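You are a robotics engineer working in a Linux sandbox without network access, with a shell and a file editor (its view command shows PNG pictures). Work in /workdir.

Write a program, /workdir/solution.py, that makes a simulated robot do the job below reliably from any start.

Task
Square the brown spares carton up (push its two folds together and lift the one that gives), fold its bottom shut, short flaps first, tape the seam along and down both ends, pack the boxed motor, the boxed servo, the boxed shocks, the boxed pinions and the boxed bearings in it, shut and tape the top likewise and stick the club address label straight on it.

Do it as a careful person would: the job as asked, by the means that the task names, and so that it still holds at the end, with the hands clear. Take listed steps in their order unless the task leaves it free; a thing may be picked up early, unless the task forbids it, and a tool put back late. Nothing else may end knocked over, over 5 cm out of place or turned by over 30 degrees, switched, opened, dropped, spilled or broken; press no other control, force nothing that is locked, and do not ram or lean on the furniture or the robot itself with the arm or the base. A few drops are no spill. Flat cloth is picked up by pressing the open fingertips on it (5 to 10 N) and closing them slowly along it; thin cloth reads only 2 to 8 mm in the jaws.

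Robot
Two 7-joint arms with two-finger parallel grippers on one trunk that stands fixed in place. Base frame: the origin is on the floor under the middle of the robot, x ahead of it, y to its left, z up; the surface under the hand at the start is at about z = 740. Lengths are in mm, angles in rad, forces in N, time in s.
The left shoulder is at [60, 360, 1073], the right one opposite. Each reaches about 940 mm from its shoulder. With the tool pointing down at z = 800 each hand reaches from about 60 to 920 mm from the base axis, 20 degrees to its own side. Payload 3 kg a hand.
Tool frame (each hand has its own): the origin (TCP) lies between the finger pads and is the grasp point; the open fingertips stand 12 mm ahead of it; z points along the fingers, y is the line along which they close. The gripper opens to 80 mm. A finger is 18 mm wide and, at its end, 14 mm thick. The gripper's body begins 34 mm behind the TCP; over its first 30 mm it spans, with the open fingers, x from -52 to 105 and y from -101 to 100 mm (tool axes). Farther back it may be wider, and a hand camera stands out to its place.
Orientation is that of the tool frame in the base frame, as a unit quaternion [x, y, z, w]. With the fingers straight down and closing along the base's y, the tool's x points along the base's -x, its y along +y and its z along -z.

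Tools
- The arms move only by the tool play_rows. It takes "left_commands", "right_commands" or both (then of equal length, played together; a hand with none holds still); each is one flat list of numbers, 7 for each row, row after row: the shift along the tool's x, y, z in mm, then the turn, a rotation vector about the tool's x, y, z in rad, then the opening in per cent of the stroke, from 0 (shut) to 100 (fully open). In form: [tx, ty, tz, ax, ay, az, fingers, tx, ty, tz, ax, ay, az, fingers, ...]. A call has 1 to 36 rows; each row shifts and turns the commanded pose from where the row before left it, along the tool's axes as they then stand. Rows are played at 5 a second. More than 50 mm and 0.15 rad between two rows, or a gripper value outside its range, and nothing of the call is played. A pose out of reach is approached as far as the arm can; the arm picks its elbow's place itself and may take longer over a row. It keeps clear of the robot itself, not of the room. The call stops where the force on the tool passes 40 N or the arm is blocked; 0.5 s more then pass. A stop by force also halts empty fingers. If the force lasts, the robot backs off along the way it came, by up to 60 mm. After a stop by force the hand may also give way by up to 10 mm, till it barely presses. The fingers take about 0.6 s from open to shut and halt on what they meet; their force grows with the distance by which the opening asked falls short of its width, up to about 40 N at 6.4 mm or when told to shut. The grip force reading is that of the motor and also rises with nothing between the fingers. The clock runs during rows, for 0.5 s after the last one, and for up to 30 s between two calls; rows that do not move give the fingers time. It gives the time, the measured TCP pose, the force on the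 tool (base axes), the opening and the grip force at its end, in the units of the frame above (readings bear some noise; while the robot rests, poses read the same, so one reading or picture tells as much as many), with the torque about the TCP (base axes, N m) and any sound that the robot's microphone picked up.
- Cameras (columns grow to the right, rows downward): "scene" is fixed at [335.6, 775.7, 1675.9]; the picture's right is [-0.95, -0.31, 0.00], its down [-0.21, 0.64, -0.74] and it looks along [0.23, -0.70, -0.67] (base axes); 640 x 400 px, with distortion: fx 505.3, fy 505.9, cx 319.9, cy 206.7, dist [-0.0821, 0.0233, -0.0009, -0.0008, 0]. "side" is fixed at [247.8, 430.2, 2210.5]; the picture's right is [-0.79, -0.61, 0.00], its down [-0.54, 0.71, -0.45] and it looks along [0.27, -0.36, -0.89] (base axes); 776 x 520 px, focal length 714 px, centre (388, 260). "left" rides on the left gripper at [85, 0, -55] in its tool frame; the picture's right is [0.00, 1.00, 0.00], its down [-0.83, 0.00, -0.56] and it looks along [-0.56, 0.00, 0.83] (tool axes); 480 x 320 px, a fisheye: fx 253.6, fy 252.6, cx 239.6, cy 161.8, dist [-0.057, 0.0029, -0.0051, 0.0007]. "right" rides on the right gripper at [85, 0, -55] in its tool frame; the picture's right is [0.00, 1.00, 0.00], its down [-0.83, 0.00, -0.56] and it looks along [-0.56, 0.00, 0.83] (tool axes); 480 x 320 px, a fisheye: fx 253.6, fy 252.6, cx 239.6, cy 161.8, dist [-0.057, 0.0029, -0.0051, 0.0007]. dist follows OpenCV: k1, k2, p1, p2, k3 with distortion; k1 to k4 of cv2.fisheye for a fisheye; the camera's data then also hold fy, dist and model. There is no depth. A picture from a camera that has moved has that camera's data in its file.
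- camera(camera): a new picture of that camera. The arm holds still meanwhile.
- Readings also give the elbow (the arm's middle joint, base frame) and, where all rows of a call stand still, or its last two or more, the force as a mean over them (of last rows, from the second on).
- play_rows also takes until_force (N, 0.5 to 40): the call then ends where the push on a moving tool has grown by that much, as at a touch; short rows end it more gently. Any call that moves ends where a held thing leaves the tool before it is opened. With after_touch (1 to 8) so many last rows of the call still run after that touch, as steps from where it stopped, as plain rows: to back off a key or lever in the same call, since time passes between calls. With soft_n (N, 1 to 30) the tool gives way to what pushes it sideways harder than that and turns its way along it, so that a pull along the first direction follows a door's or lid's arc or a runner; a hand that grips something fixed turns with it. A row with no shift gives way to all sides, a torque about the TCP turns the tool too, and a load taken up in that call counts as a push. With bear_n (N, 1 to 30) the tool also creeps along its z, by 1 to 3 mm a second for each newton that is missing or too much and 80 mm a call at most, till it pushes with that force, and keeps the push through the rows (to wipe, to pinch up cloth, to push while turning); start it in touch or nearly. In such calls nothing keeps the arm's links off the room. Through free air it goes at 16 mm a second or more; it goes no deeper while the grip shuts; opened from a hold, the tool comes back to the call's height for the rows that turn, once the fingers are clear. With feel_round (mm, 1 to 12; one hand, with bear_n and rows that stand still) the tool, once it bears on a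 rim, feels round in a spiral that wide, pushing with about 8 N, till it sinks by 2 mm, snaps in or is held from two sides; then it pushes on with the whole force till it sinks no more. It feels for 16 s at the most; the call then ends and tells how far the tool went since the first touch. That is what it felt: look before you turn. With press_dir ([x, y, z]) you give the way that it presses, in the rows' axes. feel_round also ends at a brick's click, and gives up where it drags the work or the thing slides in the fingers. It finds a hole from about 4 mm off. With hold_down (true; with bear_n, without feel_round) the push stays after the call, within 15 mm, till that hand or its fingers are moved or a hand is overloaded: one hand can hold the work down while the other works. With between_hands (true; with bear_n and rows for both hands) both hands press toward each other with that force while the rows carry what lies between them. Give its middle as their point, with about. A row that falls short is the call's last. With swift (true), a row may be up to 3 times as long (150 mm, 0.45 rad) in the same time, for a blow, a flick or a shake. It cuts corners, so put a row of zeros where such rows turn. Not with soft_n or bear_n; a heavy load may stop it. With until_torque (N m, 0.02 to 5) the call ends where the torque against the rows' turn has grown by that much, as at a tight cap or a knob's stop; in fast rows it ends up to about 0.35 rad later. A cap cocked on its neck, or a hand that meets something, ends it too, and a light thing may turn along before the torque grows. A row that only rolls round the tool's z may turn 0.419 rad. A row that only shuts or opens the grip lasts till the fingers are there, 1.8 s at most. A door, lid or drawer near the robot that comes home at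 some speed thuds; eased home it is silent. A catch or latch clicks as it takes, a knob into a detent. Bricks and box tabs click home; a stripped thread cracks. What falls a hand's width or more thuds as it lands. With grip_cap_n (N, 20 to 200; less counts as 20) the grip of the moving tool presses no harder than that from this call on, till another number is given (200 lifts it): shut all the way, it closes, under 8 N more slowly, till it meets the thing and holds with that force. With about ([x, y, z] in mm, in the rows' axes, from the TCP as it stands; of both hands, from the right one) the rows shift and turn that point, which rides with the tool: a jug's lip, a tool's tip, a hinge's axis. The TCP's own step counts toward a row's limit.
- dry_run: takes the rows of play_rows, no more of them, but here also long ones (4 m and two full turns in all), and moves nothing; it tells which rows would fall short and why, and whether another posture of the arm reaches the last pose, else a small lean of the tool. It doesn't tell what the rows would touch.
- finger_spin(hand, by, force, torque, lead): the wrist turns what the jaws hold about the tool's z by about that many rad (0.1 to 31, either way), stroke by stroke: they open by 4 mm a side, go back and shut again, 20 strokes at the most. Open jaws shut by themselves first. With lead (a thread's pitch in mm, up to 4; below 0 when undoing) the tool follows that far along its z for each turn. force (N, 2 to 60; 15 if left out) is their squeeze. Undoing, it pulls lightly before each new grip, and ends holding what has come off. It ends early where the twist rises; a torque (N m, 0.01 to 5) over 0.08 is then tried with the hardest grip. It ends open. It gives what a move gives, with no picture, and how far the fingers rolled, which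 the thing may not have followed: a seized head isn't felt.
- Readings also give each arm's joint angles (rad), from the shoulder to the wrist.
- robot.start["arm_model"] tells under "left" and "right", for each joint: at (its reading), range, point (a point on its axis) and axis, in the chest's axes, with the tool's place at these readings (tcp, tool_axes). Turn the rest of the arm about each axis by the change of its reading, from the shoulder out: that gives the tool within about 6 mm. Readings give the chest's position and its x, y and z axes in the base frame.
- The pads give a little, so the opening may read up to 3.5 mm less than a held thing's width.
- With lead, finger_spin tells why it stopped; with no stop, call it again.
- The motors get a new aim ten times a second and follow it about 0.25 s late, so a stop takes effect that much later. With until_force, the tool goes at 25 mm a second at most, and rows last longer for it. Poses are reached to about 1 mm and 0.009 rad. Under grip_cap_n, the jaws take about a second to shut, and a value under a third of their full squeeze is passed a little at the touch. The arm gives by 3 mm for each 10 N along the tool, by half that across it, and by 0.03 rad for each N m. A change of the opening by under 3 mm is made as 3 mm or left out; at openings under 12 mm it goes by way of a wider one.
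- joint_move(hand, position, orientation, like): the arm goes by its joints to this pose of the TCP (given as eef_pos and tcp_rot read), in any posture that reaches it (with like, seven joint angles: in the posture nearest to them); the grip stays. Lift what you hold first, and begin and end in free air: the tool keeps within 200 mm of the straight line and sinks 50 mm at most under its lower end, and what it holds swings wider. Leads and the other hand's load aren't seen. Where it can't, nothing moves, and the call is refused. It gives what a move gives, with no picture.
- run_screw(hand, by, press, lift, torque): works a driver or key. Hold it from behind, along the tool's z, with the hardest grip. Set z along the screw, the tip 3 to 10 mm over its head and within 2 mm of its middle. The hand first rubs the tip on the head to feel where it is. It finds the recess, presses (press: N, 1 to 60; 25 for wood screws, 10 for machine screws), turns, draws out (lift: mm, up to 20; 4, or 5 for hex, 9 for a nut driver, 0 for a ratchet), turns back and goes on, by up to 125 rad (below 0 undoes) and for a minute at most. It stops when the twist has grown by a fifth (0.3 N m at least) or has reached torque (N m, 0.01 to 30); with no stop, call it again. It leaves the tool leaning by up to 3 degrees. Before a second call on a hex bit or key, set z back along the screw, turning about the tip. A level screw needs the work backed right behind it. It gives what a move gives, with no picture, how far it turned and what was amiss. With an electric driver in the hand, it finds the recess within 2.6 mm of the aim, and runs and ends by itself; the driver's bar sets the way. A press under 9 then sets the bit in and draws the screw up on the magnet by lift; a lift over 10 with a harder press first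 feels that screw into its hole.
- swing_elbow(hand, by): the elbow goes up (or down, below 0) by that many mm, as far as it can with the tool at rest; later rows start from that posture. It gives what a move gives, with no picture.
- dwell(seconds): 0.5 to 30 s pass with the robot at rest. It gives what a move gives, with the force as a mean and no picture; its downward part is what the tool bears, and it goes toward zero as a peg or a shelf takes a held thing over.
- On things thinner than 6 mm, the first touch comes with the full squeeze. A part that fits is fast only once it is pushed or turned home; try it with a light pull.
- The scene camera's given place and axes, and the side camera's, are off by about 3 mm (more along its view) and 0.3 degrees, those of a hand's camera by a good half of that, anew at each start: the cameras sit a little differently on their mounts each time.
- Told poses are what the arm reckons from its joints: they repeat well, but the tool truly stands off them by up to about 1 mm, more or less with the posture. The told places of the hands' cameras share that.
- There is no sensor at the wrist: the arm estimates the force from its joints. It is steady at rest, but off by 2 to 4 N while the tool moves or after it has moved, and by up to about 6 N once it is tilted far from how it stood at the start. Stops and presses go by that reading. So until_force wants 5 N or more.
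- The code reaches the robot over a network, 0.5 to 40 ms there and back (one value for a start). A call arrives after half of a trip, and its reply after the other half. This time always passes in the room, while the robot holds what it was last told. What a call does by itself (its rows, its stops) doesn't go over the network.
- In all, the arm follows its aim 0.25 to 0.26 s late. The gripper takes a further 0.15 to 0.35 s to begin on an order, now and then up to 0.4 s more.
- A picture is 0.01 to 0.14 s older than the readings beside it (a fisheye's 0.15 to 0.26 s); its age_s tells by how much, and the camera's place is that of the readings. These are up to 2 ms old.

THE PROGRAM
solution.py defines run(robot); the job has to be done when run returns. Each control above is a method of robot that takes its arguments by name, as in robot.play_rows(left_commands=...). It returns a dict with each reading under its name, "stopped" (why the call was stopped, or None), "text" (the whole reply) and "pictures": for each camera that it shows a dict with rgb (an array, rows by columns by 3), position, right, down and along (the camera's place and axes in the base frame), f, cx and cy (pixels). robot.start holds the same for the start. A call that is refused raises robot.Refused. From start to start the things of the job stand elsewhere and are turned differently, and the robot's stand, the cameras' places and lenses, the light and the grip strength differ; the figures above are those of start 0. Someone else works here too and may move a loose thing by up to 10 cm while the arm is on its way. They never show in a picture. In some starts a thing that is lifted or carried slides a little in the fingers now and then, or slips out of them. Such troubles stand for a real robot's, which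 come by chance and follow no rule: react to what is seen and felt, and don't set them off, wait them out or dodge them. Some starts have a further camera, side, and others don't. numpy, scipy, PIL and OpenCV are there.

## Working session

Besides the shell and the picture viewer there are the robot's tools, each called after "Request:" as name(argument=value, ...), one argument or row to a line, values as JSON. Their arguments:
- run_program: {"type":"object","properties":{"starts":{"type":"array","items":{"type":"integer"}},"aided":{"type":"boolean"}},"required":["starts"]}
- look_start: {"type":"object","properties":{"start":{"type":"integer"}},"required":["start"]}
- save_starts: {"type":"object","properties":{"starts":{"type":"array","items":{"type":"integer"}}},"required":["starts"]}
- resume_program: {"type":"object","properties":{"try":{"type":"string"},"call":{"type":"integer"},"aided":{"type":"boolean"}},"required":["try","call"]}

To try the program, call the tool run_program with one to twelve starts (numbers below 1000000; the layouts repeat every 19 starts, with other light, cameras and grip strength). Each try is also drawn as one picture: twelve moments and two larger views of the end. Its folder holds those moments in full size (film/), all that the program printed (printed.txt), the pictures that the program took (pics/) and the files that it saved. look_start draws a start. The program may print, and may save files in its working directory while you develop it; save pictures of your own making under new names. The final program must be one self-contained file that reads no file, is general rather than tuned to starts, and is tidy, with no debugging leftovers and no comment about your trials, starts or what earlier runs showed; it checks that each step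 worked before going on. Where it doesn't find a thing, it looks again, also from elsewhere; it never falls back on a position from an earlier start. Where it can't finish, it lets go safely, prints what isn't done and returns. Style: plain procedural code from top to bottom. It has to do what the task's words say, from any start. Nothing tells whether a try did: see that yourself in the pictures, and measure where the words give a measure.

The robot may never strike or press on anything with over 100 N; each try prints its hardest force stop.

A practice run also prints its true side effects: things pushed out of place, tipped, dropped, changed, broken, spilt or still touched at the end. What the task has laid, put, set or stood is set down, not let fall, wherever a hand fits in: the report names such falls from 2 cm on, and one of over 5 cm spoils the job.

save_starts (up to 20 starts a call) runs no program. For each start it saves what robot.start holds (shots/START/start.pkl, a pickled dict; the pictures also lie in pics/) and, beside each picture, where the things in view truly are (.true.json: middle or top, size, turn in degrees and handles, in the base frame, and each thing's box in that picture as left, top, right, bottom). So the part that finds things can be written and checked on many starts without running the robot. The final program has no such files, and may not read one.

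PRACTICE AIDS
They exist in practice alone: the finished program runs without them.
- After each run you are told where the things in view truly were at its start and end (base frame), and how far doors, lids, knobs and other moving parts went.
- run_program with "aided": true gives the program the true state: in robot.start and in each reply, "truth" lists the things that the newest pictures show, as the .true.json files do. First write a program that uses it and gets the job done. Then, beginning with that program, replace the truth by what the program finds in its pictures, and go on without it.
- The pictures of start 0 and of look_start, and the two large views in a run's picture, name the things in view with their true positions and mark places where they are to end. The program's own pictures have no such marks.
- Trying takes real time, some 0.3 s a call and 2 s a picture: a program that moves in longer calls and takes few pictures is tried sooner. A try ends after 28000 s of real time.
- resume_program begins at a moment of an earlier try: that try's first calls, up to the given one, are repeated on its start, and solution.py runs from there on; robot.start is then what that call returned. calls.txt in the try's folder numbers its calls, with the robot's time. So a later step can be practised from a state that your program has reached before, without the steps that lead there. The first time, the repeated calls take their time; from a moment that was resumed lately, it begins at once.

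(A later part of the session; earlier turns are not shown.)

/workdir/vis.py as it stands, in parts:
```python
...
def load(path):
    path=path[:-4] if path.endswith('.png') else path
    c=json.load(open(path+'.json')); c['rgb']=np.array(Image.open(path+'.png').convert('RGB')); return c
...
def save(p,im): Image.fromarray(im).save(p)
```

```bash
cd /workdir; for d in $(ls -d runs/* | tail -2); do echo $d; grep -v '^ ' $d/log.txt | cut -c1-140 | sed 's/array//g; s/np.float64//g; s/  */ /g'; grep '!!' $d/log.txt | cut -c1-250 | head -8; done
```

```text
runs/068_start24
== 0 find the things call 0 01:34:35
* boxed motor [591. 176.] 52 0.81 err (([ 1., -1.]), 6)
* boxed servo [489. 50.] 101 0.81 err (([-4., 3.]), -1)
* boxed shocks [733. 62.] 34 0.88 err (([ 1., -1.]), -2)
* boxed pinions [611. 99.] 88 0.7 err (([ 1., -3.]), 1)
* boxed bearings [413. 16.] 37 0.65 err (([ 3., -3.]), 2)
* red tape gun [ 635. -355.] 14 0.7 err (([-1., -2.]), 0)
* club address label [803. 189.] -9 0.76 err (([-14., 3.]), -2)
* carton [ 548. -115. 750.] -156.0 0.2 (750, 0, 0, 0) err None 2.2s
* carton [ 548. -115. 750.] -156.0 0.23 (750, 0, 0, 0) err None 2.1s
== 1 make room call 10 01:35:07
* boxed bearings [411. 22.] 33 0.88 err (([1., 3.]), -2)
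* MISSED park something is under the fingers
* boxed bearings [401. 74.] 30 0.89 err (([2., 2.]), 1)
* MISSED park the box has moved
* boxed bearings [401. 75.] 28 0.89 err (([2., 3.]), -2)
* boxed servo [491. 49.] 101 0.91 err (([-2., 2.]), -1)
* boxed shocks [733. 65.] 35 0.93 err (([1., 2.]), -1)
* boxed pinions [608. 104.] -3 0.77 err (([-2., 2.]), 0)
* boxed motor [590. 180.] 47 0.93 err (([-0., 3.]), 0)
== 2 square the carton up call 96 01:38:13
* carton [ 548. -114. 750.] -156.7 0.2 (750, 0, 0, 0) err (([-3., 0., 0.]), (-0.7)) 0.9s
* carton [542. -98. 750.] -97.0 0.23 (750, 0, 0, 0) err (([-9., 17., 0.]), (59.0)) 0.8s
* OVERRIDE (750, 0, 0, 0)
* carton [ 547. -189. 750.] -186.3 0.08 (750, 0, 0, 0) err (([ -4., -75., 0.]), (-30.3)) 1.3s
* OVERRIDE (750, 0, 0, 0)
* carton [465. 16. 750.] -95.0 0.04 (750, 0, 0, 0) err (([-86., 130., 0.]), (61.0)) 0.9s
* OVERRIDE (750, 0, 0, 0)
* carton [649. -84. 750.] -128.0 0.08 (750, 0, 0, 0) err (([98., 31., 0.]), (28.0)) 1.4s
* OVERRIDE (750, 0, 0, 0)
* carton [465. 15. 750.] -94.7 0.04 (750, 0, 0, 0) err (([-87., 129., 0.]), (61.3)) 0.9s
* OVERRIDE (750, 0, 0, 0)
* carton [ 459. -138. 750.] -159.0 0.15 (750, 0, 0, 0) err (([-92., -24., 0.]), (-3.0)) 1.6s
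* OVERRIDE (750, 0, 0, 0)
* carton [ 513. -193. 750.] -99.7 0.16 (750, 0, 0, 0) err (([-38., -79., 0.]), (56.3)) 1.0s
* OVERRIDE (750, 0, 0, 0)
* carton [ 675. -226. 750.] -174.3 0.08 (750, 0, 0, 0) err (([ 123., -111., 0.]), (-18.3)) 1.5s
* OVERRIDE (750, 0, 0, 0)
* carton [464. 13. 750.] -95.3 0.04 (750, 0, 0, 0) err (([-87., 127., 0.]), (60.7)) 1.0s
* OVERRIDE (750, 0, 0, 0)
* carton [590. -53. 750.] -132.0 0.07 (750, 0, 0, 0) err (([39., 62., 0.]), (24.0)) 1.5s
* OVERRIDE (750, 0, 0, 0)
* carton [435. -23. 750.] -90.7 0.04 (750, 0, 0, 0) err (([-116., 92., 0.]), (65.3)) 0.8s
* OVERRIDE (750, 0, 0, 0)
* carton [ 549. -114. 750.] -161.3 0.17 (750, 0, 0, 0) err (([-2., 1., 0.]), (-5.3)) 1.4s
* OVERRIDE (750, 0, 0, 0)
* FAILED Failed('the flat carton does not slide into place')
 16 pick:24 L0,0,-1 w58.0 R-1,2,1 w80.0 C[615,-86,742] y-156 t0 rw=2 !! stopped in row 8 (left hand): the force on the tool changed by as much as was asked; the commanded pose now lies on the row's line
 52 put:6 L0,0,-3 w55.3 R-1,0,0 w80.0 rw=2 !! stopped in row 5 (left hand): the force on the tool changed by as much as was asked; the commanded pose now lies on the row's line
 66 put:6 L-1,0,-2 w65.0 R-2,-1,1 w80.0 C[615,-86,742] y-156 t0 !! stopped in row 5 (left hand): the force on the tool changed by as much as was asked; the commanded pose now lies on the row's line
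 80 put:6 L0,-2,-2 w39.0 R-1,1,-1 w80.0 rw=2 !! stopped in row 5 (left hand): the force on the tool changed by as much as was asked; the commanded pose now lies on the row's line
 94 put:6 L-1,0,-3 w61.6 R-2,0,2 w80.0 C[615,-86,742] y-156 t0 !! stopped in row 5 (left hand): the force on the tool changed by as much as was asked; the commanded pose now lies on the row's line
runs/068_start8
== 0 find the things call 0 01:34:35
* boxed motor [483. 189.] 128 0.86 err (([-0., 1.]), 0)
* boxed servo [608. 141.] 142 0.81 err (([ 3., -1.]), 1)
* boxed shocks [712. 100.] 33 0.88 err (([ 2., -3.]), -1)
* boxed pinions [420. 67.] 40 0.75 err (([1., 2.]), -3)
* boxed bearings [763. -77.] 108 0.73 err (([ 1., -5.]), 1)
* red tape gun [ 674. -401.] 11 0.7 err (([ 0., -3.]), 1)
* club address label [ 889. -188.] 4 0.79 err (([ 41., -341.]), 3)
* carton [ 549. -153. 750.] -92.0 0.21 (750, 0, 0, 0) err (([ 2., -1., 0.]), (0.0)) 2.2s
* carton [ 547. -151. 750.] -92.0 0.23 (750, 0, 0, 0) err (([1., 1., 0.]), (0.0)) 2.1s
== 1 make room call 10 01:35:09
* boxed pinions [421. 64.] 42 0.87 err (([ 2., -1.]), 0)
* boxed shocks [709. 104.] 34 0.94 err (([-1., 1.]), 0)
* boxed motor [484. 190.] 128 0.93 err (([1., 2.]), 0)
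* boxed servo [606. 144.] 141 0.9 err (([1., 2.]), 0)
* boxed bearings [764. -73.] 106 0.8 err (([ 2., -1.]), -1)
== 2 square the carton up call 80 01:38:03
* carton [ 547. -153. 750.] -91.7 0.26 (750, 0, 0, 0) err (([ 1., -1., 0.]), (0.3)) 1.0s
* carton [551. -84. 888.] -92.3 0.23 (888, 0, 0, 0) err (([ 2., -2., 0.]), (-0.3)) 1.1s
== 3 stand it bottom up call 104 01:39:06
* carton [561. -78. 912.] -92.0 0.23 (912, 0, 0, 0) err (([ 3., -2., 0.]), (-0.0)) 1.5s
* carton [546. -76. 912.] -1.0 0.3 (912, 0, 0, 8) err (([ 1., -3., 0.]), (-1.0)) 1.6s
== 4 open the bottom flaps call 129 01:40:10
* carton [547. -81. 912.] -1.7 0.29 (912, -46, 0, 4) err (([ 2., -1., 0.]), (0.3)) 1.9s
== 5 fold the bottom call 140 01:40:34
* carton [547. -80. 912.] -0.7 0.31 (912, -46, 88, 0) err (([ 1., -1., 0.]), (0.3)) 2.6s
* carton [549. -74. 912.] -1.3 0.24 (912, 52, 88, 0) err (([ 1., -0., 0.]), (-0.3)) 2.2s
== 6 tape the bottom call 166 01:42:19
* red tape gun [ 674. -398.] 10 0.71 err (([ 0., -0.]), 0)
* carton [549. -25. 912.] -0.3 0.3 (912, 90, 88, 0) err (([ 1., 48., 0.]), (-0.3)) 1.7s
* OVERRIDE (912, 90, 88, 0)
== 7 turn the carton over call 216 01:44:44
* carton [558. -76. 843.] -0.0 0.38 (843, 0, 0, 0) err (([ 2., -0., 0.]), (0.0)) 0.8s
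== 8 open the top flaps call 230 01:45:19
* carton [556. -75. 843.] -0.3 0.36 (843, -74, 0, 0) err (([2., 0., 0.]), (-0.3)) 1.6s
* carton [556. -76. 843.] -2.0 0.31 (843, -74, -49, 0) err (([ 3., -1., 0.]), (0.0)) 2.1s
== 9 pack the boxes call 256 01:46:37
* boxed motor [370. 182.] 0 0.93 err (([ 2., -1.]), 0)
* carton [555. -76. 843.] -2.0 0.32 (843, -74, -35, 0) err (([ 2., -0., 0.]), (0.0)) 1.2s
* boxed servo [721. 185.] 135 0.91 err (([1., 2.]), 0)
* carton [555. -76. 843.] -2.0 0.32 (843, -74, -35, 0) err (([ 2., -0., 0.]), (0.0)) 1.3s
* boxed shocks [452. 263.] 90 0.93 err (([ 2., -0.]), 0)
* carton [555. -76. 843.] -1.7 0.31 (843, -74, -35, 0) err (([ 2., -0., 0.]), (0.3)) 1.2s
* boxed pinions [381. 85.] 135 0.85 err (([1., 1.]), -1)
* carton [555. -76. 843.] -2.0 0.31 (843, -74, -35, 0) err (([ 2., -0., 0.]), (0.0)) 1.2s
* boxed bearings [420. 335.] -3 0.72 err (([-1., 2.]), -2)
* carton [555. -76. 843.] -1.7 0.31 (843, -74, -35, 0) err (([ 2., -0., 0.]), (0.3)) 1.3s
== 10 fold the top call 356 01:49:35
* carton [556. -77. 843.] -2.7 0.34 (843, -74, 88, 0) err (([ 3., -1., 0.]), (0.3)) 2.5s
* carton [555. -78. 843.] -2.7 0.26 (843, 40, 88, 0) err (([1., 0., 0.]), (0.3)) 2.2s
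== 11 tape the top call 383 01:50:59
* red tape gun [ 676. -398.] 11 0.72 err (([-1., -0.]), 1)
* MISSED use_gun the tape does not take on an end wall
* carton [574. -55. 843.] -2.0 0.15 (843, 90, 88, 0) err (([5., 0., 0.]), (0.0)) 1.7s
* red tape gun [ 678. -400.] 11 0.72 err (([-1., 0.]), 1)
* carton [572. -56. 843.] -1.7 0.3 (843, 90, 88, 0) err (([ 2., -0., 0.]), (0.3)) 1.6s
== 12 stick the label on call 489 01:57:54
* FAILED Missed('out of reach')
 50 put:6 L0,-1,0 w61.8 R2,0,-1 w80.0 C[549,-82,742] y-92 t0 !! stopped in row 5 (left hand): the force on the tool changed by as much as was asked; the commanded pose now lies on the row's line
 490 label:2 L0,-2,0 w80.0 R0,0,0 w80.0 C[570,-128,792] y178 t90 Ktf=90 ftf=90 lbf=90 ltf=90 rtf=90 !! left hand out of reach, approached as far as the arm can: row 10 (row 10: the arm is stretched; short by 37.0 mm and 0.052 rad)
 491 draw_back:6 L-1,-1,-1 w80.0 R0,0,-2 w80.0 C[570,-128,792] y178 t90 Ktf=90 ftf=90 lbf=90 ltf=90 rtf=90 !! left hand out of reach, approached as far as the arm can: row 2 (row 2: joint 3 at its end (1 is at the shoulder); short by 9.0 mm
 492 draw_back:6 L0,0,0 w80.0 R0,0,-2 w80.0 C[570,-128,792] y178 t90 Ktf=90 ftf=90 lbf=90 ltf=90 rtf=90 !! left hand out of reach, approached as far as the arm can: row 2 (row 2: the arm is stretched; short by 9.0 mm and 0.0 rad)
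 493 draw_back:6 L0,-1,0 w80.0 R1,0,-1 w80.0 C[570,-128,792] y178 t90 Ktf=90 ftf=90 lbf=90 ltf=90 rtf=90 !! left hand out of reach, approached as far as the arm can: row 2 (row 2: joint 3 at its end (1 is at the shoulder); short by 8.0 mm
```

```bash
cd /workdir; awk '/^== 11/,/^== 12/' runs/068_start8/log.txt | cut -c1-150 | sed 's/ w80.0//g; s/ [lr]bf=90//g; s/ [lr]tf=90//g; s/ rw=89//; s/ [Kf]bf=90//g' | sed -n '8,105p' | grep -v 'put_gun\|take_gun\|rest\|find_carton\|lift_hands'
```

```text
 394 use_gun:11 L0,-1,-1 R-1,-2,-6 w22.0 C[552,-150,792] y177 t90 Ktf=33 ftf=41 
 396 tape:7 L0,-1,-1 w60.0 R0,-2,-5 w22.0 C[552,-150,792] y177 t90 Ktf=33 ftf=41 rtf=87 
 397 tape:9 L-2,1,14 w58.9 R0,-2,-6 w22.0 C[541,-134,792] y170 t90 Ktf=88 ftf=78 
 398 tape:12 L1,-1,12 w59.3 R0,-1,-5 w22.0 C[541,-134,792] y170 t90 Ktf=89 ftf=81 
 399 tape:13 L1,0,12 w59.3 R0,-2,-6 w22.0 C[541,-134,792] y170 t90 Ktf=89 ftf=81 
 400 tape_wall:5 L1,0,12 w59.3 R1,-3,-6 w22.0 C[541,-134,792] y170 t90 Ktf=89 ftf=81 
 401 tape_wall:5 L0,0,12 w59.3 R2,-3,-6 w22.0 C[541,-134,792] y170 t90 Ktf=89 ftf=81 
 402 tape_wall:5 L0,0,12 w59.3 R2,-2,-6 w22.0 C[541,-134,792] y170 t90 Ktf=89 ftf=81 
 403 tape_wall:5 L1,0,12 w59.3 R4,-2,-6 w22.0 C[541,-134,792] y170 t90 Ktf=89 ftf=81 heard: rip
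 404 tape_wall:7 L0,0,12 w59.3 R3,-4,-7 w22.2 C[541,-134,792] y170 t90 Ktf=89 ftf=82 heard: rip, rip
 405 tape:15 L1,-2,10 w59.3 R0,-1,-3 w22.0 C[541,-134,792] y170 t90 Ktf=90 ftf=89 
 406 tape:18 L2,-2,10 w59.3 R1,-1,-3 w22.0 C[541,-134,792] y170 t90 Ktf=90 ftf=90 
 407 tape:18 L2,-2,10 w59.3 R1,-2,4 w22.0 C[541,-134,792] y170 t90 Ktf=90 ftf=90 heard: rip
 408 tape:23 L2,-2,9 w59.3 R2,-2,4 w22.0 C[541,-134,792] y170 t90 Ktf=90 ftf=90 heard: rip
 409 tape:24 L0,-2,-1 w60.0 R2,-2,5 w22.0 C[541,-134,792] y170 t90 Ktf=90 ftf=90 
 410 tape:25 L1,-2,-2 w60.0 R1,-3,6 w22.0 C[541,-134,792] y170 t90 Ktf=90 ftf=90 
 411 tape:26 L-2,0,0 w60.0 R-1,-3,4 w22.0 C[541,-134,792] y170 t90 Ktf=90 ftf=90 
 412 tape:27 L-5,2,13 w60.2 R0,-3,4 w22.0 C[541,-134,792] y170 t90 Ktf=90 ftf=90 
 413 tape:28 L-5,2,13 w60.2 R2,-3,6 w22.0 C[541,-134,792] y170 t90 Ktf=90 ftf=90 heard: snap
 414 tape:30 L-3,0,14 w60.2 R-5,-1,4 w22.0 C[541,-134,792] y170 t90 Ktf=90 ftf=90 
 415 tape_wall:5 L2,-1,13 w59.5 R-14,-1,8 w22.6 C[545,-133,792] y171 t90 Ktf=90 ftf=90 
 416 tape_wall:5 L3,-2,12 w59.5 R-16,-1,8 w22.6 C[545,-133,792] y171 t90 Ktf=90 ftf=90 
 417 tape_wall:5 L5,-1,12 w59.1 R-17,-2,8 w22.6 C[547,-132,792] y172 t90 Ktf=90 ftf=90 
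 418 tape_wall:5 L6,-1,12 w59.1 R-18,-2,8 w22.6 C[548,-132,792] y172 t90 Ktf=90 ftf=90 
 419 tape_wall:5 L5,1,12 w58.7 R-15,-2,7 w22.6 C[551,-131,792] y173 t90 Ktf=90 ftf=90 
 420 tape_wall:5 L5,1,12 w58.7 R-18,-2,9 w22.6 C[552,-131,792] y173 t90 Ktf=90 ftf=90 
 421 tape_wall:5 L5,0,11 w58.7 R-16,-2,8 w22.6 C[555,-130,792] y174 t90 Ktf=90 ftf=90 
 422 tape_wall:5 L6,0,11 w58.7 R-19,-2,9 w22.6 C[555,-130,792] y174 t90 Ktf=90 ftf=90 
 423 tape_wall:5 L6,1,10 w58.5 R-18,-2,10 w22.6 C[558,-129,792] y176 t90 Ktf=90 ftf=90 
 424 tape_wall:5 L6,2,11 w58.5 R-16,-2,9 w22.6 C[561,-128,792] y177 t90 Ktf=90 ftf=90 rw=88 
* MISSED use_gun the tape does not take on an end wall
 425 draw_back:6 L-1,0,1 w60.0 R-5,0,-2 w22.4 C[569,-127,792] y178 t90 Ktf=90 ftf=90 rw=88 
 427 draw_back:9 L-1,-1,1 w60.0 R-1,-1,-6 w22.0 C[569,-127,792] y178 t90 Ktf=90 ftf=90 rw=88 
* carton [574. -55. 843.] -2.0 0.15 (843, 90, 88, 0) err (array([5., 0., 0.]), np.float64(0.0)) 1.7s
 441 use_gun:3 L-1,0,-1 R0,-1,1 C[569,-127,792] y178 t90 Ktf=90 
 442 use_gun:4 L-1,0,-1 R0,-1,1 C[569,-127,792] y178 t90 Ktf=90 
* red tape gun [ 678. -400.] 11 0.72 err (array([-1.,  0.]), 1)
 451 use_gun:11 L0,-1,-1 R0,-2,-7 w22.0 C[569,-127,792] y178 t90 Ktf=90 ftf=90 
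 453 tape:7 L0,0,0 w60.0 R-1,-2,-6 w22.0 C[569,-127,792] y178 t90 Ktf=90 ftf=90 rw=88 
 454 tape:9 L-4,3,9 w60.0 R0,-2,-6 w22.0 C[569,-128,792] y178 t90 Ktf=90 ftf=90 rw=88 
 455 tape:12 L-4,2,8 w60.0 R-1,-3,-6 w22.0 C[569,-128,792] y178 t90 Ktf=90 ftf=90 rw=88 
 456 tape:13 L-4,3,9 w60.0 R0,-3,-4 w22.0 C[569,-128,792] y178 t90 Ktf=90 ftf=90 rw=88 
 457 tape_wall:5 L-4,3,9 w60.0 R0,-2,-6 w22.0 C[569,-128,792] y178 t90 Ktf=90 ftf=90 rw=88 
 458 tape_wall:5 L-4,3,9 w60.0 R3,-2,-7 w22.0 C[569,-128,792] y178 t90 Ktf=90 ftf=90 rw=88 
 459 tape_wall:5 L-4,3,9 w60.0 R5,-2,-6 w22.0 C[569,-128,792] y178 t90 Ktf=90 ftf=90 rw=88 heard: rip
 460 tape_wall:7 L-4,3,9 w60.0 R4,-2,-7 w22.2 C[569,-128,792] y178 t90 Ktf=90 ftf=90 heard: rip, rip
 461 tape:15 L-4,2,9 w60.0 R0,-2,-4 w22.0 C[569,-128,792] y178 t90 Ktf=90 ftf=90 heard: rip
 462 tape:18 L-3,2,9 w60.0 R1,-2,1 w22.0 C[569,-128,792] y178 t90 Ktf=90 ftf=90 
 463 tape:18 L-3,2,9 w60.0 R1,-3,4 w22.0 C[569,-128,792] y178 t90 Ktf=90 ftf=90 
 464 tape:23 L-3,1,8 w60.0 R1,-2,6 w22.0 C[569,-128,792] y178 t90 Ktf=90 ftf=90 heard: rip, rip
 465 tape:24 L0,-2,-1 w60.0 R1,-2,5 w22.0 C[569,-128,792] y178 t90 Ktf=90 ftf=90 
 466 tape:25 L0,-1,0 w60.0 R0,-3,6 w22.0 C[569,-128,792] y178 t90 Ktf=90 ftf=90 
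 467 tape:26 L-1,0,1 w60.0 R-1,-2,6 w22.0 C[569,-128,792] y178 t90 Ktf=90 ftf=90 
 468 tape:27 L-2,0,15 w60.0 R0,-2,5 w22.0 C[569,-128,792] y178 t90 Ktf=90 ftf=90 
 469 tape:28 L-2,-1,14 w60.0 R1,-3,6 w22.0 C[569,-128,792] y178 t90 Ktf=90 ftf=90 heard: rip, rip, rip
 470 tape:30 L-2,-1,14 w60.0 R0,-2,-5 w22.0 C[569,-128,792] y178 t90 Ktf=90 ftf=90 
 471 tape_wall:5 L-2,-1,14 w60.0 R-8,-1,-4 w22.0 C[570,-128,792] y178 t90 Ktf=90 ftf=90 heard: rip
 472 tape_wall:7 L-1,-1,14 w60.0 R-7,-2,-4 w22.4 C[570,-128,792] y178 t90 Ktf=90 ftf=90 heard: rip, rip, snap, rip
 473 tape:32 L-1,0,14 w60.0 R-1,-2,-6 w22.6 C[570,-128,792] y178 t90 Ktf=90 ftf=90 heard: rip
 474 tape:33 L-1,0,14 w60.0 R0,-1,-7 w22.6 C[570,-128,792] y178 t90 Ktf=90 ftf=90 
 475 tape:34 L-1,0,14 w60.0 R-1,-2,-7 w22.0 C[570,-128,792] y178 t90 Ktf=90 ftf=90 heard: snap
 476 tape:35 L-1,0,2 w60.0 R-1,-2,-7 w22.0 C[570,-128,792] y178 t90 Ktf=90 ftf=90 
 477 tape:36 L-1,0,2 w60.0 R1,-3,-7 w22.0 C[570,-128,792] y178 t90 Ktf=90 ftf=90 
* carton [572. -56. 843.] -1.7 0.3 (843, 90, 88, 0) err (array([ 2., -0.,  0.]), np.float64(0.3)) 1.6s
== 12 stick the label on call 489  01:57:54
```

```bash
cd /workdir && ls runs/068_start8/fit*.pkl | xargs -n1 basename | tr '\n' ' '; cat > pv.py <<'E'
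import pickle,glob,sys,numpy as np
from PIL import Image
# pv.py run n1 n2 ... : montage of pictures by call number
run=sys.argv[1]; f=[glob.glob('runs/%s/pic%04d_*.pkl'%(run,int(n)))[0] if ':' not in n else glob.glob('runs/%s/pic%04d_*.pkl'%(n.split(':')[0],int(n.split(':')[1])))[0] for n in sys.argv[2:]]
cols=min(3,len(f)) if len(f)!=4 else 2
W=Image.new('RGB',(480*cols,320*((len(f)+cols-1)//cols)))
for i,x in enumerate(f): W.paste(Image.fromarray(pickle.load(open(x,'rb'))[0]['rgb']),(480*(i%cols),320*(i//cols)))
W.save('v/a.png')
E
python3 pv.py 068_start8 214 215 487 488 4 8
```

```text
fit0009.pkl fit0085.pkl fit0103.pkl fit0117.pkl fit0128.pkl fit0139.pkl fit0153.pkl fit0165.pkl fit0215.pkl fit0229.pkl fit0241.pkl fit0255.pkl fit0275.pkl fit0295.pkl fit0315.pkl fit0335.pkl fit0355.pkl fit0369.pkl fit0382.pkl fit0439.pkl fit0488.pkl 
```

View /workdir/v/a.png

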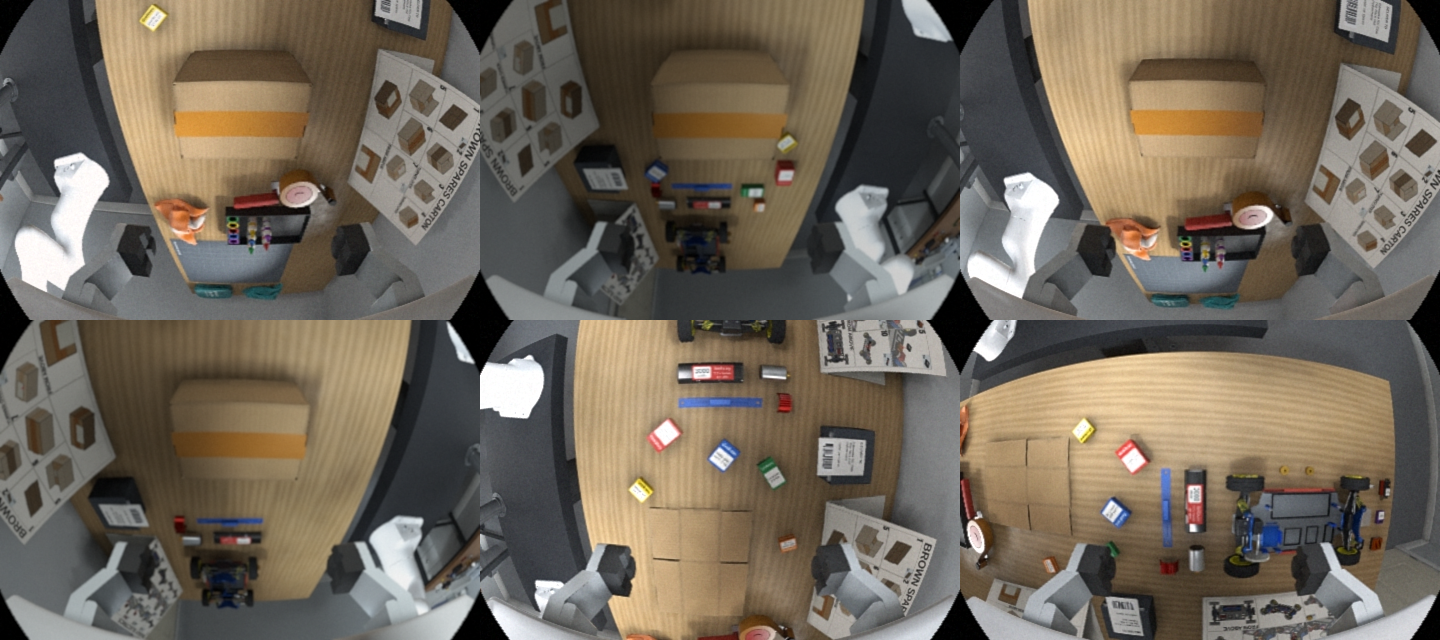

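```bash
cd /workdir && wc -l base.py see.py steps.py plan.py dev.py && cat base.py
```

```text
  212 base.py
  215 see.py
  315 steps.py
  433 plan.py
   84 dev.py
 1259 total
"""Make up the spares carton, pack the five boxes in it, tape it shut and label it.

Lengths are in mm and angles in degrees. A pose is a point and a matrix whose columns are the tool's axes.
"""
import cv2
import numpy as np
from scipy.spatial.transform import Rotation as Rot

X, Y, Z = np.eye(3)
TABLE = 740.0
HANDS = ('left', 'right')
SIDE = {'left': 1, 'right': -1}
S = {}


class Failed(Exception):
    """A step cannot be finished."""


class Missed(Exception):
    """A move did not go as planned, so the hands draw back and the step is tried anew."""


# Geometry


def unit(v):
    v = np.asarray(v, float)
    return v / np.linalg.norm(v)


def rot(axis, deg):
    return Rot.from_rotvec(unit(axis) * np.radians(deg)).as_matrix()


def sin(deg):
    return np.sin(np.radians(deg))


def cos(deg):
    return np.cos(np.radians(deg))


def heading(deg):
    return np.array([cos(deg), sin(deg), 0.0])


def wrap(deg, period=360.0):
    return (deg + period / 2) % period - period / 2


def tool(z, x):
    """Tool axes with the fingers along z and the camera toward x."""
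    z = unit(z)
    x = unit(np.asarray(x, float) - z * np.dot(x, z))
    return np.column_stack([x, np.cross(z, x), z])


def at(point, R, offset):
    """The pose that puts the tool's point `offset` on `point`."""
    return np.asarray(point, float) - R @ np.asarray(offset, float), R


DOWN = tool(-Z, -X)


# Moving the arms

def begin(robot):
    S.update(robot=robot, read=robot.start, heard=[], aim={}, grip={}, model=robot.start.get('arm_model'))
    for hand in HANDS:
        S['aim'][hand] = pose(hand)
        S['grip'][hand] = min(80.0, width(hand))


def pose(hand):
    r = S['read']
    return np.array(r[hand + '_eef_pos'], float), Rot.from_quat(r[hand + '_tcp_rot']).as_matrix()


def aim(hand):
    return S['aim'][hand]


def width(hand):
    return S['read'][hand + '_gripper_width']


def force(hand):
    return np.array(S['read'][hand + '_wrist_force'], float)


def heard(reply):
    lines = [line[6:] for line in reply['text'].split('\n') if line.startswith('heard:')]
    return [sound.strip() for line in lines for sound in line.split(',')]


def between(a, b, share):
    turn = Rot.from_matrix(a[1].T @ b[1]).as_rotvec()
    return a[0] + (b[0] - a[0]) * share, a[1] @ Rot.from_rotvec(turn * share).as_matrix()


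def gap(a, b):
    return np.linalg.norm(b[0] - a[0]), Rot.from_matrix(a[1].T @ b[1]).magnitude()


def move(left=None, right=None, speed=220.0, spin=0.7, **options):
    """Take the hands through their poses, in step with each other, on straight lines."""
    paths = {h: ([p] if isinstance(p[0], np.ndarray) else list(p)) for h, p in zip(HANDS, (left, right)) if p is not None}
    legs = max(len(p) for p in paths.values())
    paths = {h: [aim(h)] + p + [p[-1]] * (legs - len(p)) for h, p in paths.items()}
    times = [0.0]
    for k in range(legs):
        gaps = [gap(p[k], p[k + 1]) for p in paths.values()]
        times.append(times[-1] + max(max(d / speed, a / spin, 1e-4) for d, a in gaps))
    count = max(1, int(np.ceil(times[-1] * 5)))
    marks = np.interp(np.linspace(0, times[-1], count + 1)[1:], times, np.arange(legs + 1))
    dense = {h: [between(p[min(int(m), legs - 1)], p[min(int(m), legs - 1) + 1], m - min(int(m), legs - 1))
                 for m in marks] for h, p in paths.items()}
    return play(dense, **options)


def play(dense, **options):
    """Play poses row by row. Tells whether a touch that was waited for came; any other stop is a miss."""
    count = len(next(iter(dense.values())))
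    size = int(np.ceil(count / np.ceil(count / 36)))
    for first in range(0, count, size):
        commands = {}
        for hand, path in dense.items():
            p, R = aim(hand)
            rows = []
            for q, Q in path[first:first + size]:
                rows += [*(R.T @ (q - p)), *Rot.from_matrix(R.T @ Q).as_rotvec(), S['grip'][hand] / 0.8]
                p, R = q, Q
            commands[hand + '_commands'] = [float(v) for v in rows]
            S['aim'][hand] = p, R
        S['read'] = reply = S['robot'].play_rows(**commands, **options)
        S['heard'] += heard(reply)
        if reply['stopped']:
            S['aim'] = {hand: pose(hand) for hand in HANDS}
            if 'until_force' in options:
                return True
            raise Missed(reply['stopped'])
        for hand in dense:
            if hand + ' hand out of reach' in reply['text']:
                short, S['aim'][hand] = gap(aim(hand), pose(hand))[0], pose(hand)
                if short > 12:
                    raise Missed('out of reach')
    return False


def wait(seconds):
    S['read'] = S['robot'].dwell(seconds=seconds)


def go(hand, target, **options):
    return move(**{hand: target}, **options)


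def shifted(hand, by):
    return aim(hand)[0] + by, aim(hand)[1]


def jaws(left=None, right=None):
    """Set the openings in mm and wait for the fingers."""
    asked = {h: w for h, w in zip(HANDS, (left, right)) if w is not None}
    S['grip'].update(asked)
    play({h: [aim(h)] * 4 for h in asked})


def arm(hand, angles):
    """The tool's pose and the arm's Jacobian at these joint angles."""
    model = S['model'][hand]
    R, t, points, axes = np.eye(3), np.array(S['read']['chest position'], float), [], []
    for point, axis, turn in zip(model['point'], model['axis'], np.subtract(angles, model['at'])):
        points.append(R @ point + t)
        axes.append(R @ axis)
        R = R @ rot(axis, np.degrees(turn))
        t = points[-1] - R @ point
    tcp = R @ model['tcp'] + t
    return tcp, R @ np.transpose(model['tool_axes']), np.hstack([np.cross(axes, tcp - points) / 300, axes]).T


def route(hand, target, steps=24):
    """A straight way to a pose on which the wrist rolls the way round that its range allows."""
    p, R = aim(hand)
    normal = np.cross(R[:, 2], target[1][:, 2])
    tilt = normal / max(np.linalg.norm(normal), 1e-9) * np.arctan2(np.linalg.norm(normal), R[:, 2] @ target[1][:, 2])
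    left_over = (Rot.from_rotvec(tilt).as_matrix() @ R).T @ target[1]
    roll = np.degrees(np.arctan2(left_over[1, 0], left_over[0, 0]))
    way = lambda roll: [(p + (target[0] - p) * s, Rot.from_rotvec(tilt * s).as_matrix() @ R @ rot(Z, roll * s))
                        for s in np.linspace(0, 1, steps + 1)[1:]]
    angles = np.array(S['read'][hand + '_joint angles'], float)
    for q, Q in way(roll):
        tcp, axes, J = arm(hand, angles)
        error = np.r_[(q - tcp) / 300, Rot.from_matrix(Q @ axes.T).as_rotvec()]
        angles += J.T @ np.linalg.solve(J @ J.T + 1e-3 * np.eye(6), error)
    turns = round((angles[6] - np.mean(S['model'][hand]['range'][6])) / (2 * np.pi))
    return way(roll - 360 * turns * np.sign(arm(hand, angles)[2][3:, 6] @ target[1][:, 2]))


def travel(left=None, right=None, **options):
    """Go through free air to these poses."""
    return move(*[None if p is None else route(h, p) for h, p in zip(HANDS, (left, right))], **options)


def camera_pose(eye, target, top):
    """The tool pose that puts the hand's camera at `eye`, looking at `target`, the picture's top toward `top`."""
    along = unit(np.asarray(target, float) - eye)
    down = unit(-np.asarray(top, float) + along * np.dot(top, along))
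    R = tool(0.827 * along - 0.562 * down, -0.562 * along - 0.827 * down)
    return at(eye, R, [85, 0, -55])
```

```bash
cd /workdir && cat see.py
```

```text
# Seeing

def project(view, points):
    """Pixels of these points in a hand camera's picture."""
    q = (points - np.array(view['position'])) @ np.transpose([view['right'], view['down'], view['along']])
    r = np.maximum(np.hypot(q[..., 0], q[..., 1]), 1e-9)
    angle = np.arctan2(r, q[..., 2])
    scale = angle * np.polyval([*view['dist'][::-1], 1], np.minimum(angle, 1.3) ** 2) / r
    return np.stack([view['cx'] + view['f'] * scale * q[..., 0], view['cy'] + view['fy'] * scale * q[..., 1]], -1).astype(np.float32)


def sample(view, layer, points):
    """A layer of the picture at an array of points with two axes; 0 where the camera does not see them."""
    pixels = project(view, points)
    return cv2.remap(view[layer], pixels[..., 0], pixels[..., 1], cv2.INTER_LINEAR)


def ramp(value, low, high):
    return np.clip((value - low) / (high - low), 0, 1).astype(np.float32)


def develop(picture):
    """Add layers that tell how surely each pixel is of a colour, with the light's cast judged from the wooden table."""
    view = dict(picture)
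    rgb = cv2.GaussianBlur(picture['rgb'].astype(np.float32) + 2, (0, 0), 0.6)
    rows, columns = np.indices(rgb.shape[:2])
    aside = abs(columns - view['cx'])
    seen = (np.hypot(aside, rows - view['cy']) < 240) & ~((rows > 222) & (aside > 78) & (aside < rows - 80)) & (rows < 305 - aside / 9)
    hue, sat, value = cv2.split(cv2.cvtColor(rgb, cv2.COLOR_RGB2HSV))
    wood = seen & (hue > 18) & (hue < 60) & (sat > 0.18) & (value > 50)
    if wood.mean() > 0.05:
        rgb *= np.float32([1.18, 1, 0.755] / np.median(rgb[wood] / rgb[wood][:, 1:2], axis=0))
    hue, sat, value = cv2.split(cv2.cvtColor(rgb, cv2.COLOR_RGB2HSV))
    tint = lambda low, high, least: ramp(abs(wrap(hue - (low + high) / 2)) - (high - low) / 2, 2, -2) * ramp(sat, least - 0.04, least + 0.04)
    layers = dict(red=tint(-15, 17, 0.15), orange=tint(14, 29, 0.2), yellow=tint(42, 62, 0.4), green=tint(85, 180, 0.12),
                  blue=tint(195, 245, 0.2), white=ramp(sat, 0.18, 0.1) * ramp(value, 60, 90), seen=np.ones_like(hue))
    layers['wood'] = tint(27, 50, 0.12) * ramp(sat, 0.6, 0.5) * ramp(value, 20, 35)
    layers['thing'] = 1 - layers['wood']
    bright = value / cv2.dilate(cv2.blur(value * layers['white'] + 1, (9, 9)), np.ones((41, 41)))
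    layers['paper'] = cv2.morphologyEx(layers['white'] * ramp(bright, 0.55, 0.75), cv2.MORPH_CLOSE, np.ones((7, 7)))
    layers['dark'] = layers['thing'] * ramp(bright, 0.7, 0.5)
    for name, layer in layers.items():
        view[name] = layer * seen
    view['sat'] = sat
    view['light'] = np.log(rgb + 10)
    return view


def plane(centre, half, step, yaw=0):
    """A square grid of points on a level plane, its columns counting along that heading."""
    line = np.arange(-round(half / step), round(half / step) + 1) * step
    return centre + line[None, :, None] * heading(yaw) + line[:, None, None] * heading(yaw + 90)


def search(views, maps, stencil, shapes, guess, span, yaws, step):
    """Slide the shapes' stencils over the rectified pictures, coarsely and then finely. Returns centre, yaw, score and the shape's key."""
    centre = np.array(guess, float)
    size = max(abs(np.vstack(shape)[..., :2]).max() for shape in shapes.values()) * 1.3 + 15
    for _ in range(3):
        fits, middle = [], round(size / step)
        for yaw in yaws:
            R, scores = rot(Z, yaw), dict.fromkeys(shapes, 0)
            for view in views:
                layers, eye = maps(view, plane(centre, size + span, step, yaw), step), (view['position'] - centre) @ R
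                for key, shape in shapes.items():
                    cells = [(eye + (part - eye) * eye[2] / (eye[2] - part[..., 2:]))[..., :2] / step + middle for part in shape]
                    for layer, kernel in zip(layers, stencil(cells, 2 * middle + 1, step)):
                        scores[key] = scores[key] + cv2.matchTemplate(layer, kernel, cv2.TM_CCORR) / len(views)
            for key, table in scores.items():
                _, score, _, place = cv2.minMaxLoc(table)
                fits.append((centre + R[:, :2] @ (np.array(place) - (len(table) - 1) / 2) * step, yaw, score, key))
        fits.sort(key=lambda fit: -fit[2])
        centre, yaw = fits[0][:2]
        shapes = {fit[3]: shapes[fit[3]] for fit in fits[:12]}
        yaws = yaw + np.linspace(-1, 1, 7) * (yaws[1] - yaws[0])
        span, step = 3 * step + 0.1 * span, max(step / 2, size / 150)
    return fits[0]


def fit_solid(view, colours, parts, guess, span, yaws, others=0.6):
    """Fit the silhouette of convex parts, given round the guess, to the pixels of these colours."""
    def maps(view, grid, step):
        return [np.clip(sum(sample(view, colour, grid) for colour in colours), others * sample(view, 'thing', grid), 1)]

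    def stencil(parts, side, step):
        inside = np.zeros((side, side), np.uint8)
        for part in parts:
            cv2.fillConvexPoly(inside, cv2.convexHull(np.int32(np.round(16 * part))), 1, shift=4)
        ring = (cv2.distanceTransform(1 - inside, cv2.DIST_L2, 3) < 9 / step) - inside
        return [np.float32((inside - ring.astype(float)) / inside.sum())]

    return search([view], maps, stencil, {0: parts}, guess, span, yaws, 2.0)[:3]


def line_maps(view, grid, step):
    """How surely a straight line runs through each cell along the grid's rows, and along its columns."""
    light = cv2.GaussianBlur(sample(view, 'light', grid), (0, 0), 0.8 / step)
    seen = cv2.erode(np.float32(sample(view, 'seen', grid) > 0.99), np.ones((5, 5)))[..., None]
    maps = []
    for across in (0, 1):
        slope = seen * cv2.Sobel(light, -1, across, 1 - across) / (8 * step)
        strength = (cv2.blur(slope, (2 * round(ALONG / step) + 1, 1)[::1 - 2 * across]) ** 2).sum(2)
        maps.append(cv2.GaussianBlur(np.float32(strength / (strength + FAINT ** 2)), (0, 0), 1.0))
    return maps
FAINT, ALONG = 0.03, 10


def line_stencil(edges, side, step):
    """Weights that are high on the edges and low beside them."""
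    kernels = np.zeros((2, side, side), np.float32)
    for a, b in edges:
        cells = np.clip(np.round(np.linspace(a, b, int(np.linalg.norm(b - a)) + 2)).astype(int), 0, side - 1)
        np.add.at(kernels[np.argmax(abs(b - a))], (cells[:, 1], cells[:, 0]), 1)
    return [(kernel - cv2.blur(kernel, (2 * round(12 / step) + 1,) * 2)) / kernels.sum() for kernel in kernels]


def block(xs, ys, zs):
    return np.array([[x, y, z] for x in xs for y in ys for z in zs], float)


def chain(*points):
    return [pair for pair in zip(points, points[1:])]


BOXES = {'motor': ('red', 42, 62, 40), 'servo': ('blue', 44, 56, 26), 'shocks': ('green', 36, 66, 22),
         'pinions': ('yellow', 40, 44, 20), 'bearings': ('orange', 32, 40, 24)}
GUN = [np.array([[38 + 37 * cos(t), 8.5 + 37 * sin(t), 22] for t in range(0, 360, 15)]), block((-152, -22), (-28, -6), (-15, 11))]


def share(view, layer, centre, yaw, across, along):
    """How much of a level rectangle is of this colour."""
    return sample(view, layer, centre + plane(0 * Z, 0.5, 0.04) * [across, along, 0] @ rot(Z, yaw).T).mean()


def peaks(likely, grid, count):
    for _ in range(count):
        _, top, _, place = cv2.minMaxLoc(likely)
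        if top > 1e-3:
            yield grid[place[1], place[0]]
        cv2.circle(likely, place, 18, 0, -1)


def find_box(views, name, near=(600, 0), span=420):
    """The middle of a box's top, the heading of its short side and the score of the best fit."""
    colour, across, along, height = BOXES[name]
    grid, fits = plane(np.array([*near[:2], TABLE + height]), span + 60, 3.0), [(None, 0, 0)]
    for view in views:
        local = lambda layer, cells: cv2.blur(sample(view, layer, grid), (cells, cells))
        for guess in peaks(local(colour, 17) * local('white', 7) * local('wood', 41), grid, 2):
            top, yaw, score = fit_solid(view, (colour, 'white'), [block((-across / 2, across / 2), (-along / 2, along / 2), (0, -height))],
                                        guess, 24, np.arange(0, 180, 7.5))
            for layer in (colour, 'white'):
                score *= min(1, share(view, layer, top, yaw, across, along) / 0.1)
            fits.append((top, yaw, score * min(1, share(view, 'seen', top, yaw, across + 20, along + 20)) ** 2))
    return max(fits, key=lambda fit: fit[2])


def find_gun(views, near=(690, -420), span=200):
    """The tape gun by its red hub and handle: its middle, its heading and the score."""
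    fits = [fit_solid(view, ('red',), GUN, [*near[:2], 769], span, np.arange(-60, 61, 5.0)) for view in views[::-2]]
    return max(fits, key=lambda fit: fit[2])


def find_label(views, near=(850, 130), span=220):
    """The label on its dark feeder: its middle, the heading of its long side and the score."""
    grid, fits = plane(np.array([*near[:2], 815]), span + 70, 3.0), [(None, 0, 0)]
    for view in views:
        local = lambda layer, cells: cv2.blur(sample(view, layer, grid), (cells, cells))
        for guess in peaks(local('paper', 23) * local('dark', 47), grid, 2):
            top, yaw, score = fit_solid(view, ('paper',), [block((-57, 57), (-38, 38), (0,))], guess, 40, np.arange(-90, 90, 6.0), 0)
            fits.append((top, yaw, score))
    return max(fits, key=lambda fit: fit[2])


FLAT, TUBE, ON_FLAPS, UPRIGHT = 750, 888, 912, 843
FLAP = 70


def carton_edges(top, long, short, shear):
    """The carton's edges that show from above, for the height of its top or rim, the angles of its flaps (90 is shut) and its skew."""
    outline = lambda x, y, z: chain((-x, -y, z), (x, -y, z), (x, y, z), (-x, y, z), (-x, -y, z))
    if top == FLAT:
        edges = chain((-170, -121, -3), (-30, -121, 3), (170, -121, -2), (170, 121, -2), (-30, 121, 3), (-170, 121, -3), (-170, -121, -3))
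        edges += [((-30, side * 52, 3), (-30, side * 121, 3)) for side in (-1, 1)] * 3
    elif top == TUBE:
        edges = outline(104, 121, 0)
    elif long == 90:
        edges = outline(103, 73, 2) + [((-103, y, 2), (103, y, 2)) for y in (-24, 24)]
    else:
        edges, slit = [], min(70, 85 - FLAP * sin(long))
        for out, half, wide, sunk, angle in [(s * Y, 72, 100, 0, long) for s in (1, -1)] + [(s * X, 102, 70, 4, short) for s in (1, -1)]:
            hinge, side = half * out - sunk * Z, np.cross(Z, out)
            tip = hinge + (FLAP + sunk / 2) * (Z * cos(angle) - out * sin(angle))
            edges += chain(tip + slit * side, tip - slit * side) * 2 if sunk and long > 20 else chain(tip + wide * side, tip - wide * side)
            if abs(angle) > 35:
                edges += [(hinge + s * wide * side, tip + s * wide * side) for s in (1, -1)]
            if abs(angle) > 15:
                edges += chain(*[hinge + np.sign(angle) * out + s * wide * side for s in (1, -1)])
    edges = np.array(edges, float)
    return edges + edges[..., 1:2] * sin(shear) * X + top * Z


def states(top, longs=(0,), shorts=(0,), shears=(0,)):
    return [(top, long, short, shear) for long in longs for short in shorts for shear in shears]


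def fit_carton(views, candidates, near, span, yaws):
    """The middle of the carton's top, its yaw, the score and the likeliest of these states."""
    shapes = {state: carton_edges(*state) for state in candidates}
    level = np.mean([edges[..., 2].mean() for edges in shapes.values()])
    shapes = {state: edges - level * Z for state, edges in shapes.items()}
    centre, yaw, score, state = search(views, line_maps, line_stencil, shapes, [*near[:2], level], span, yaws, 3.0)
    return np.array([*centre[:2], state[0]]), yaw, score, state
```

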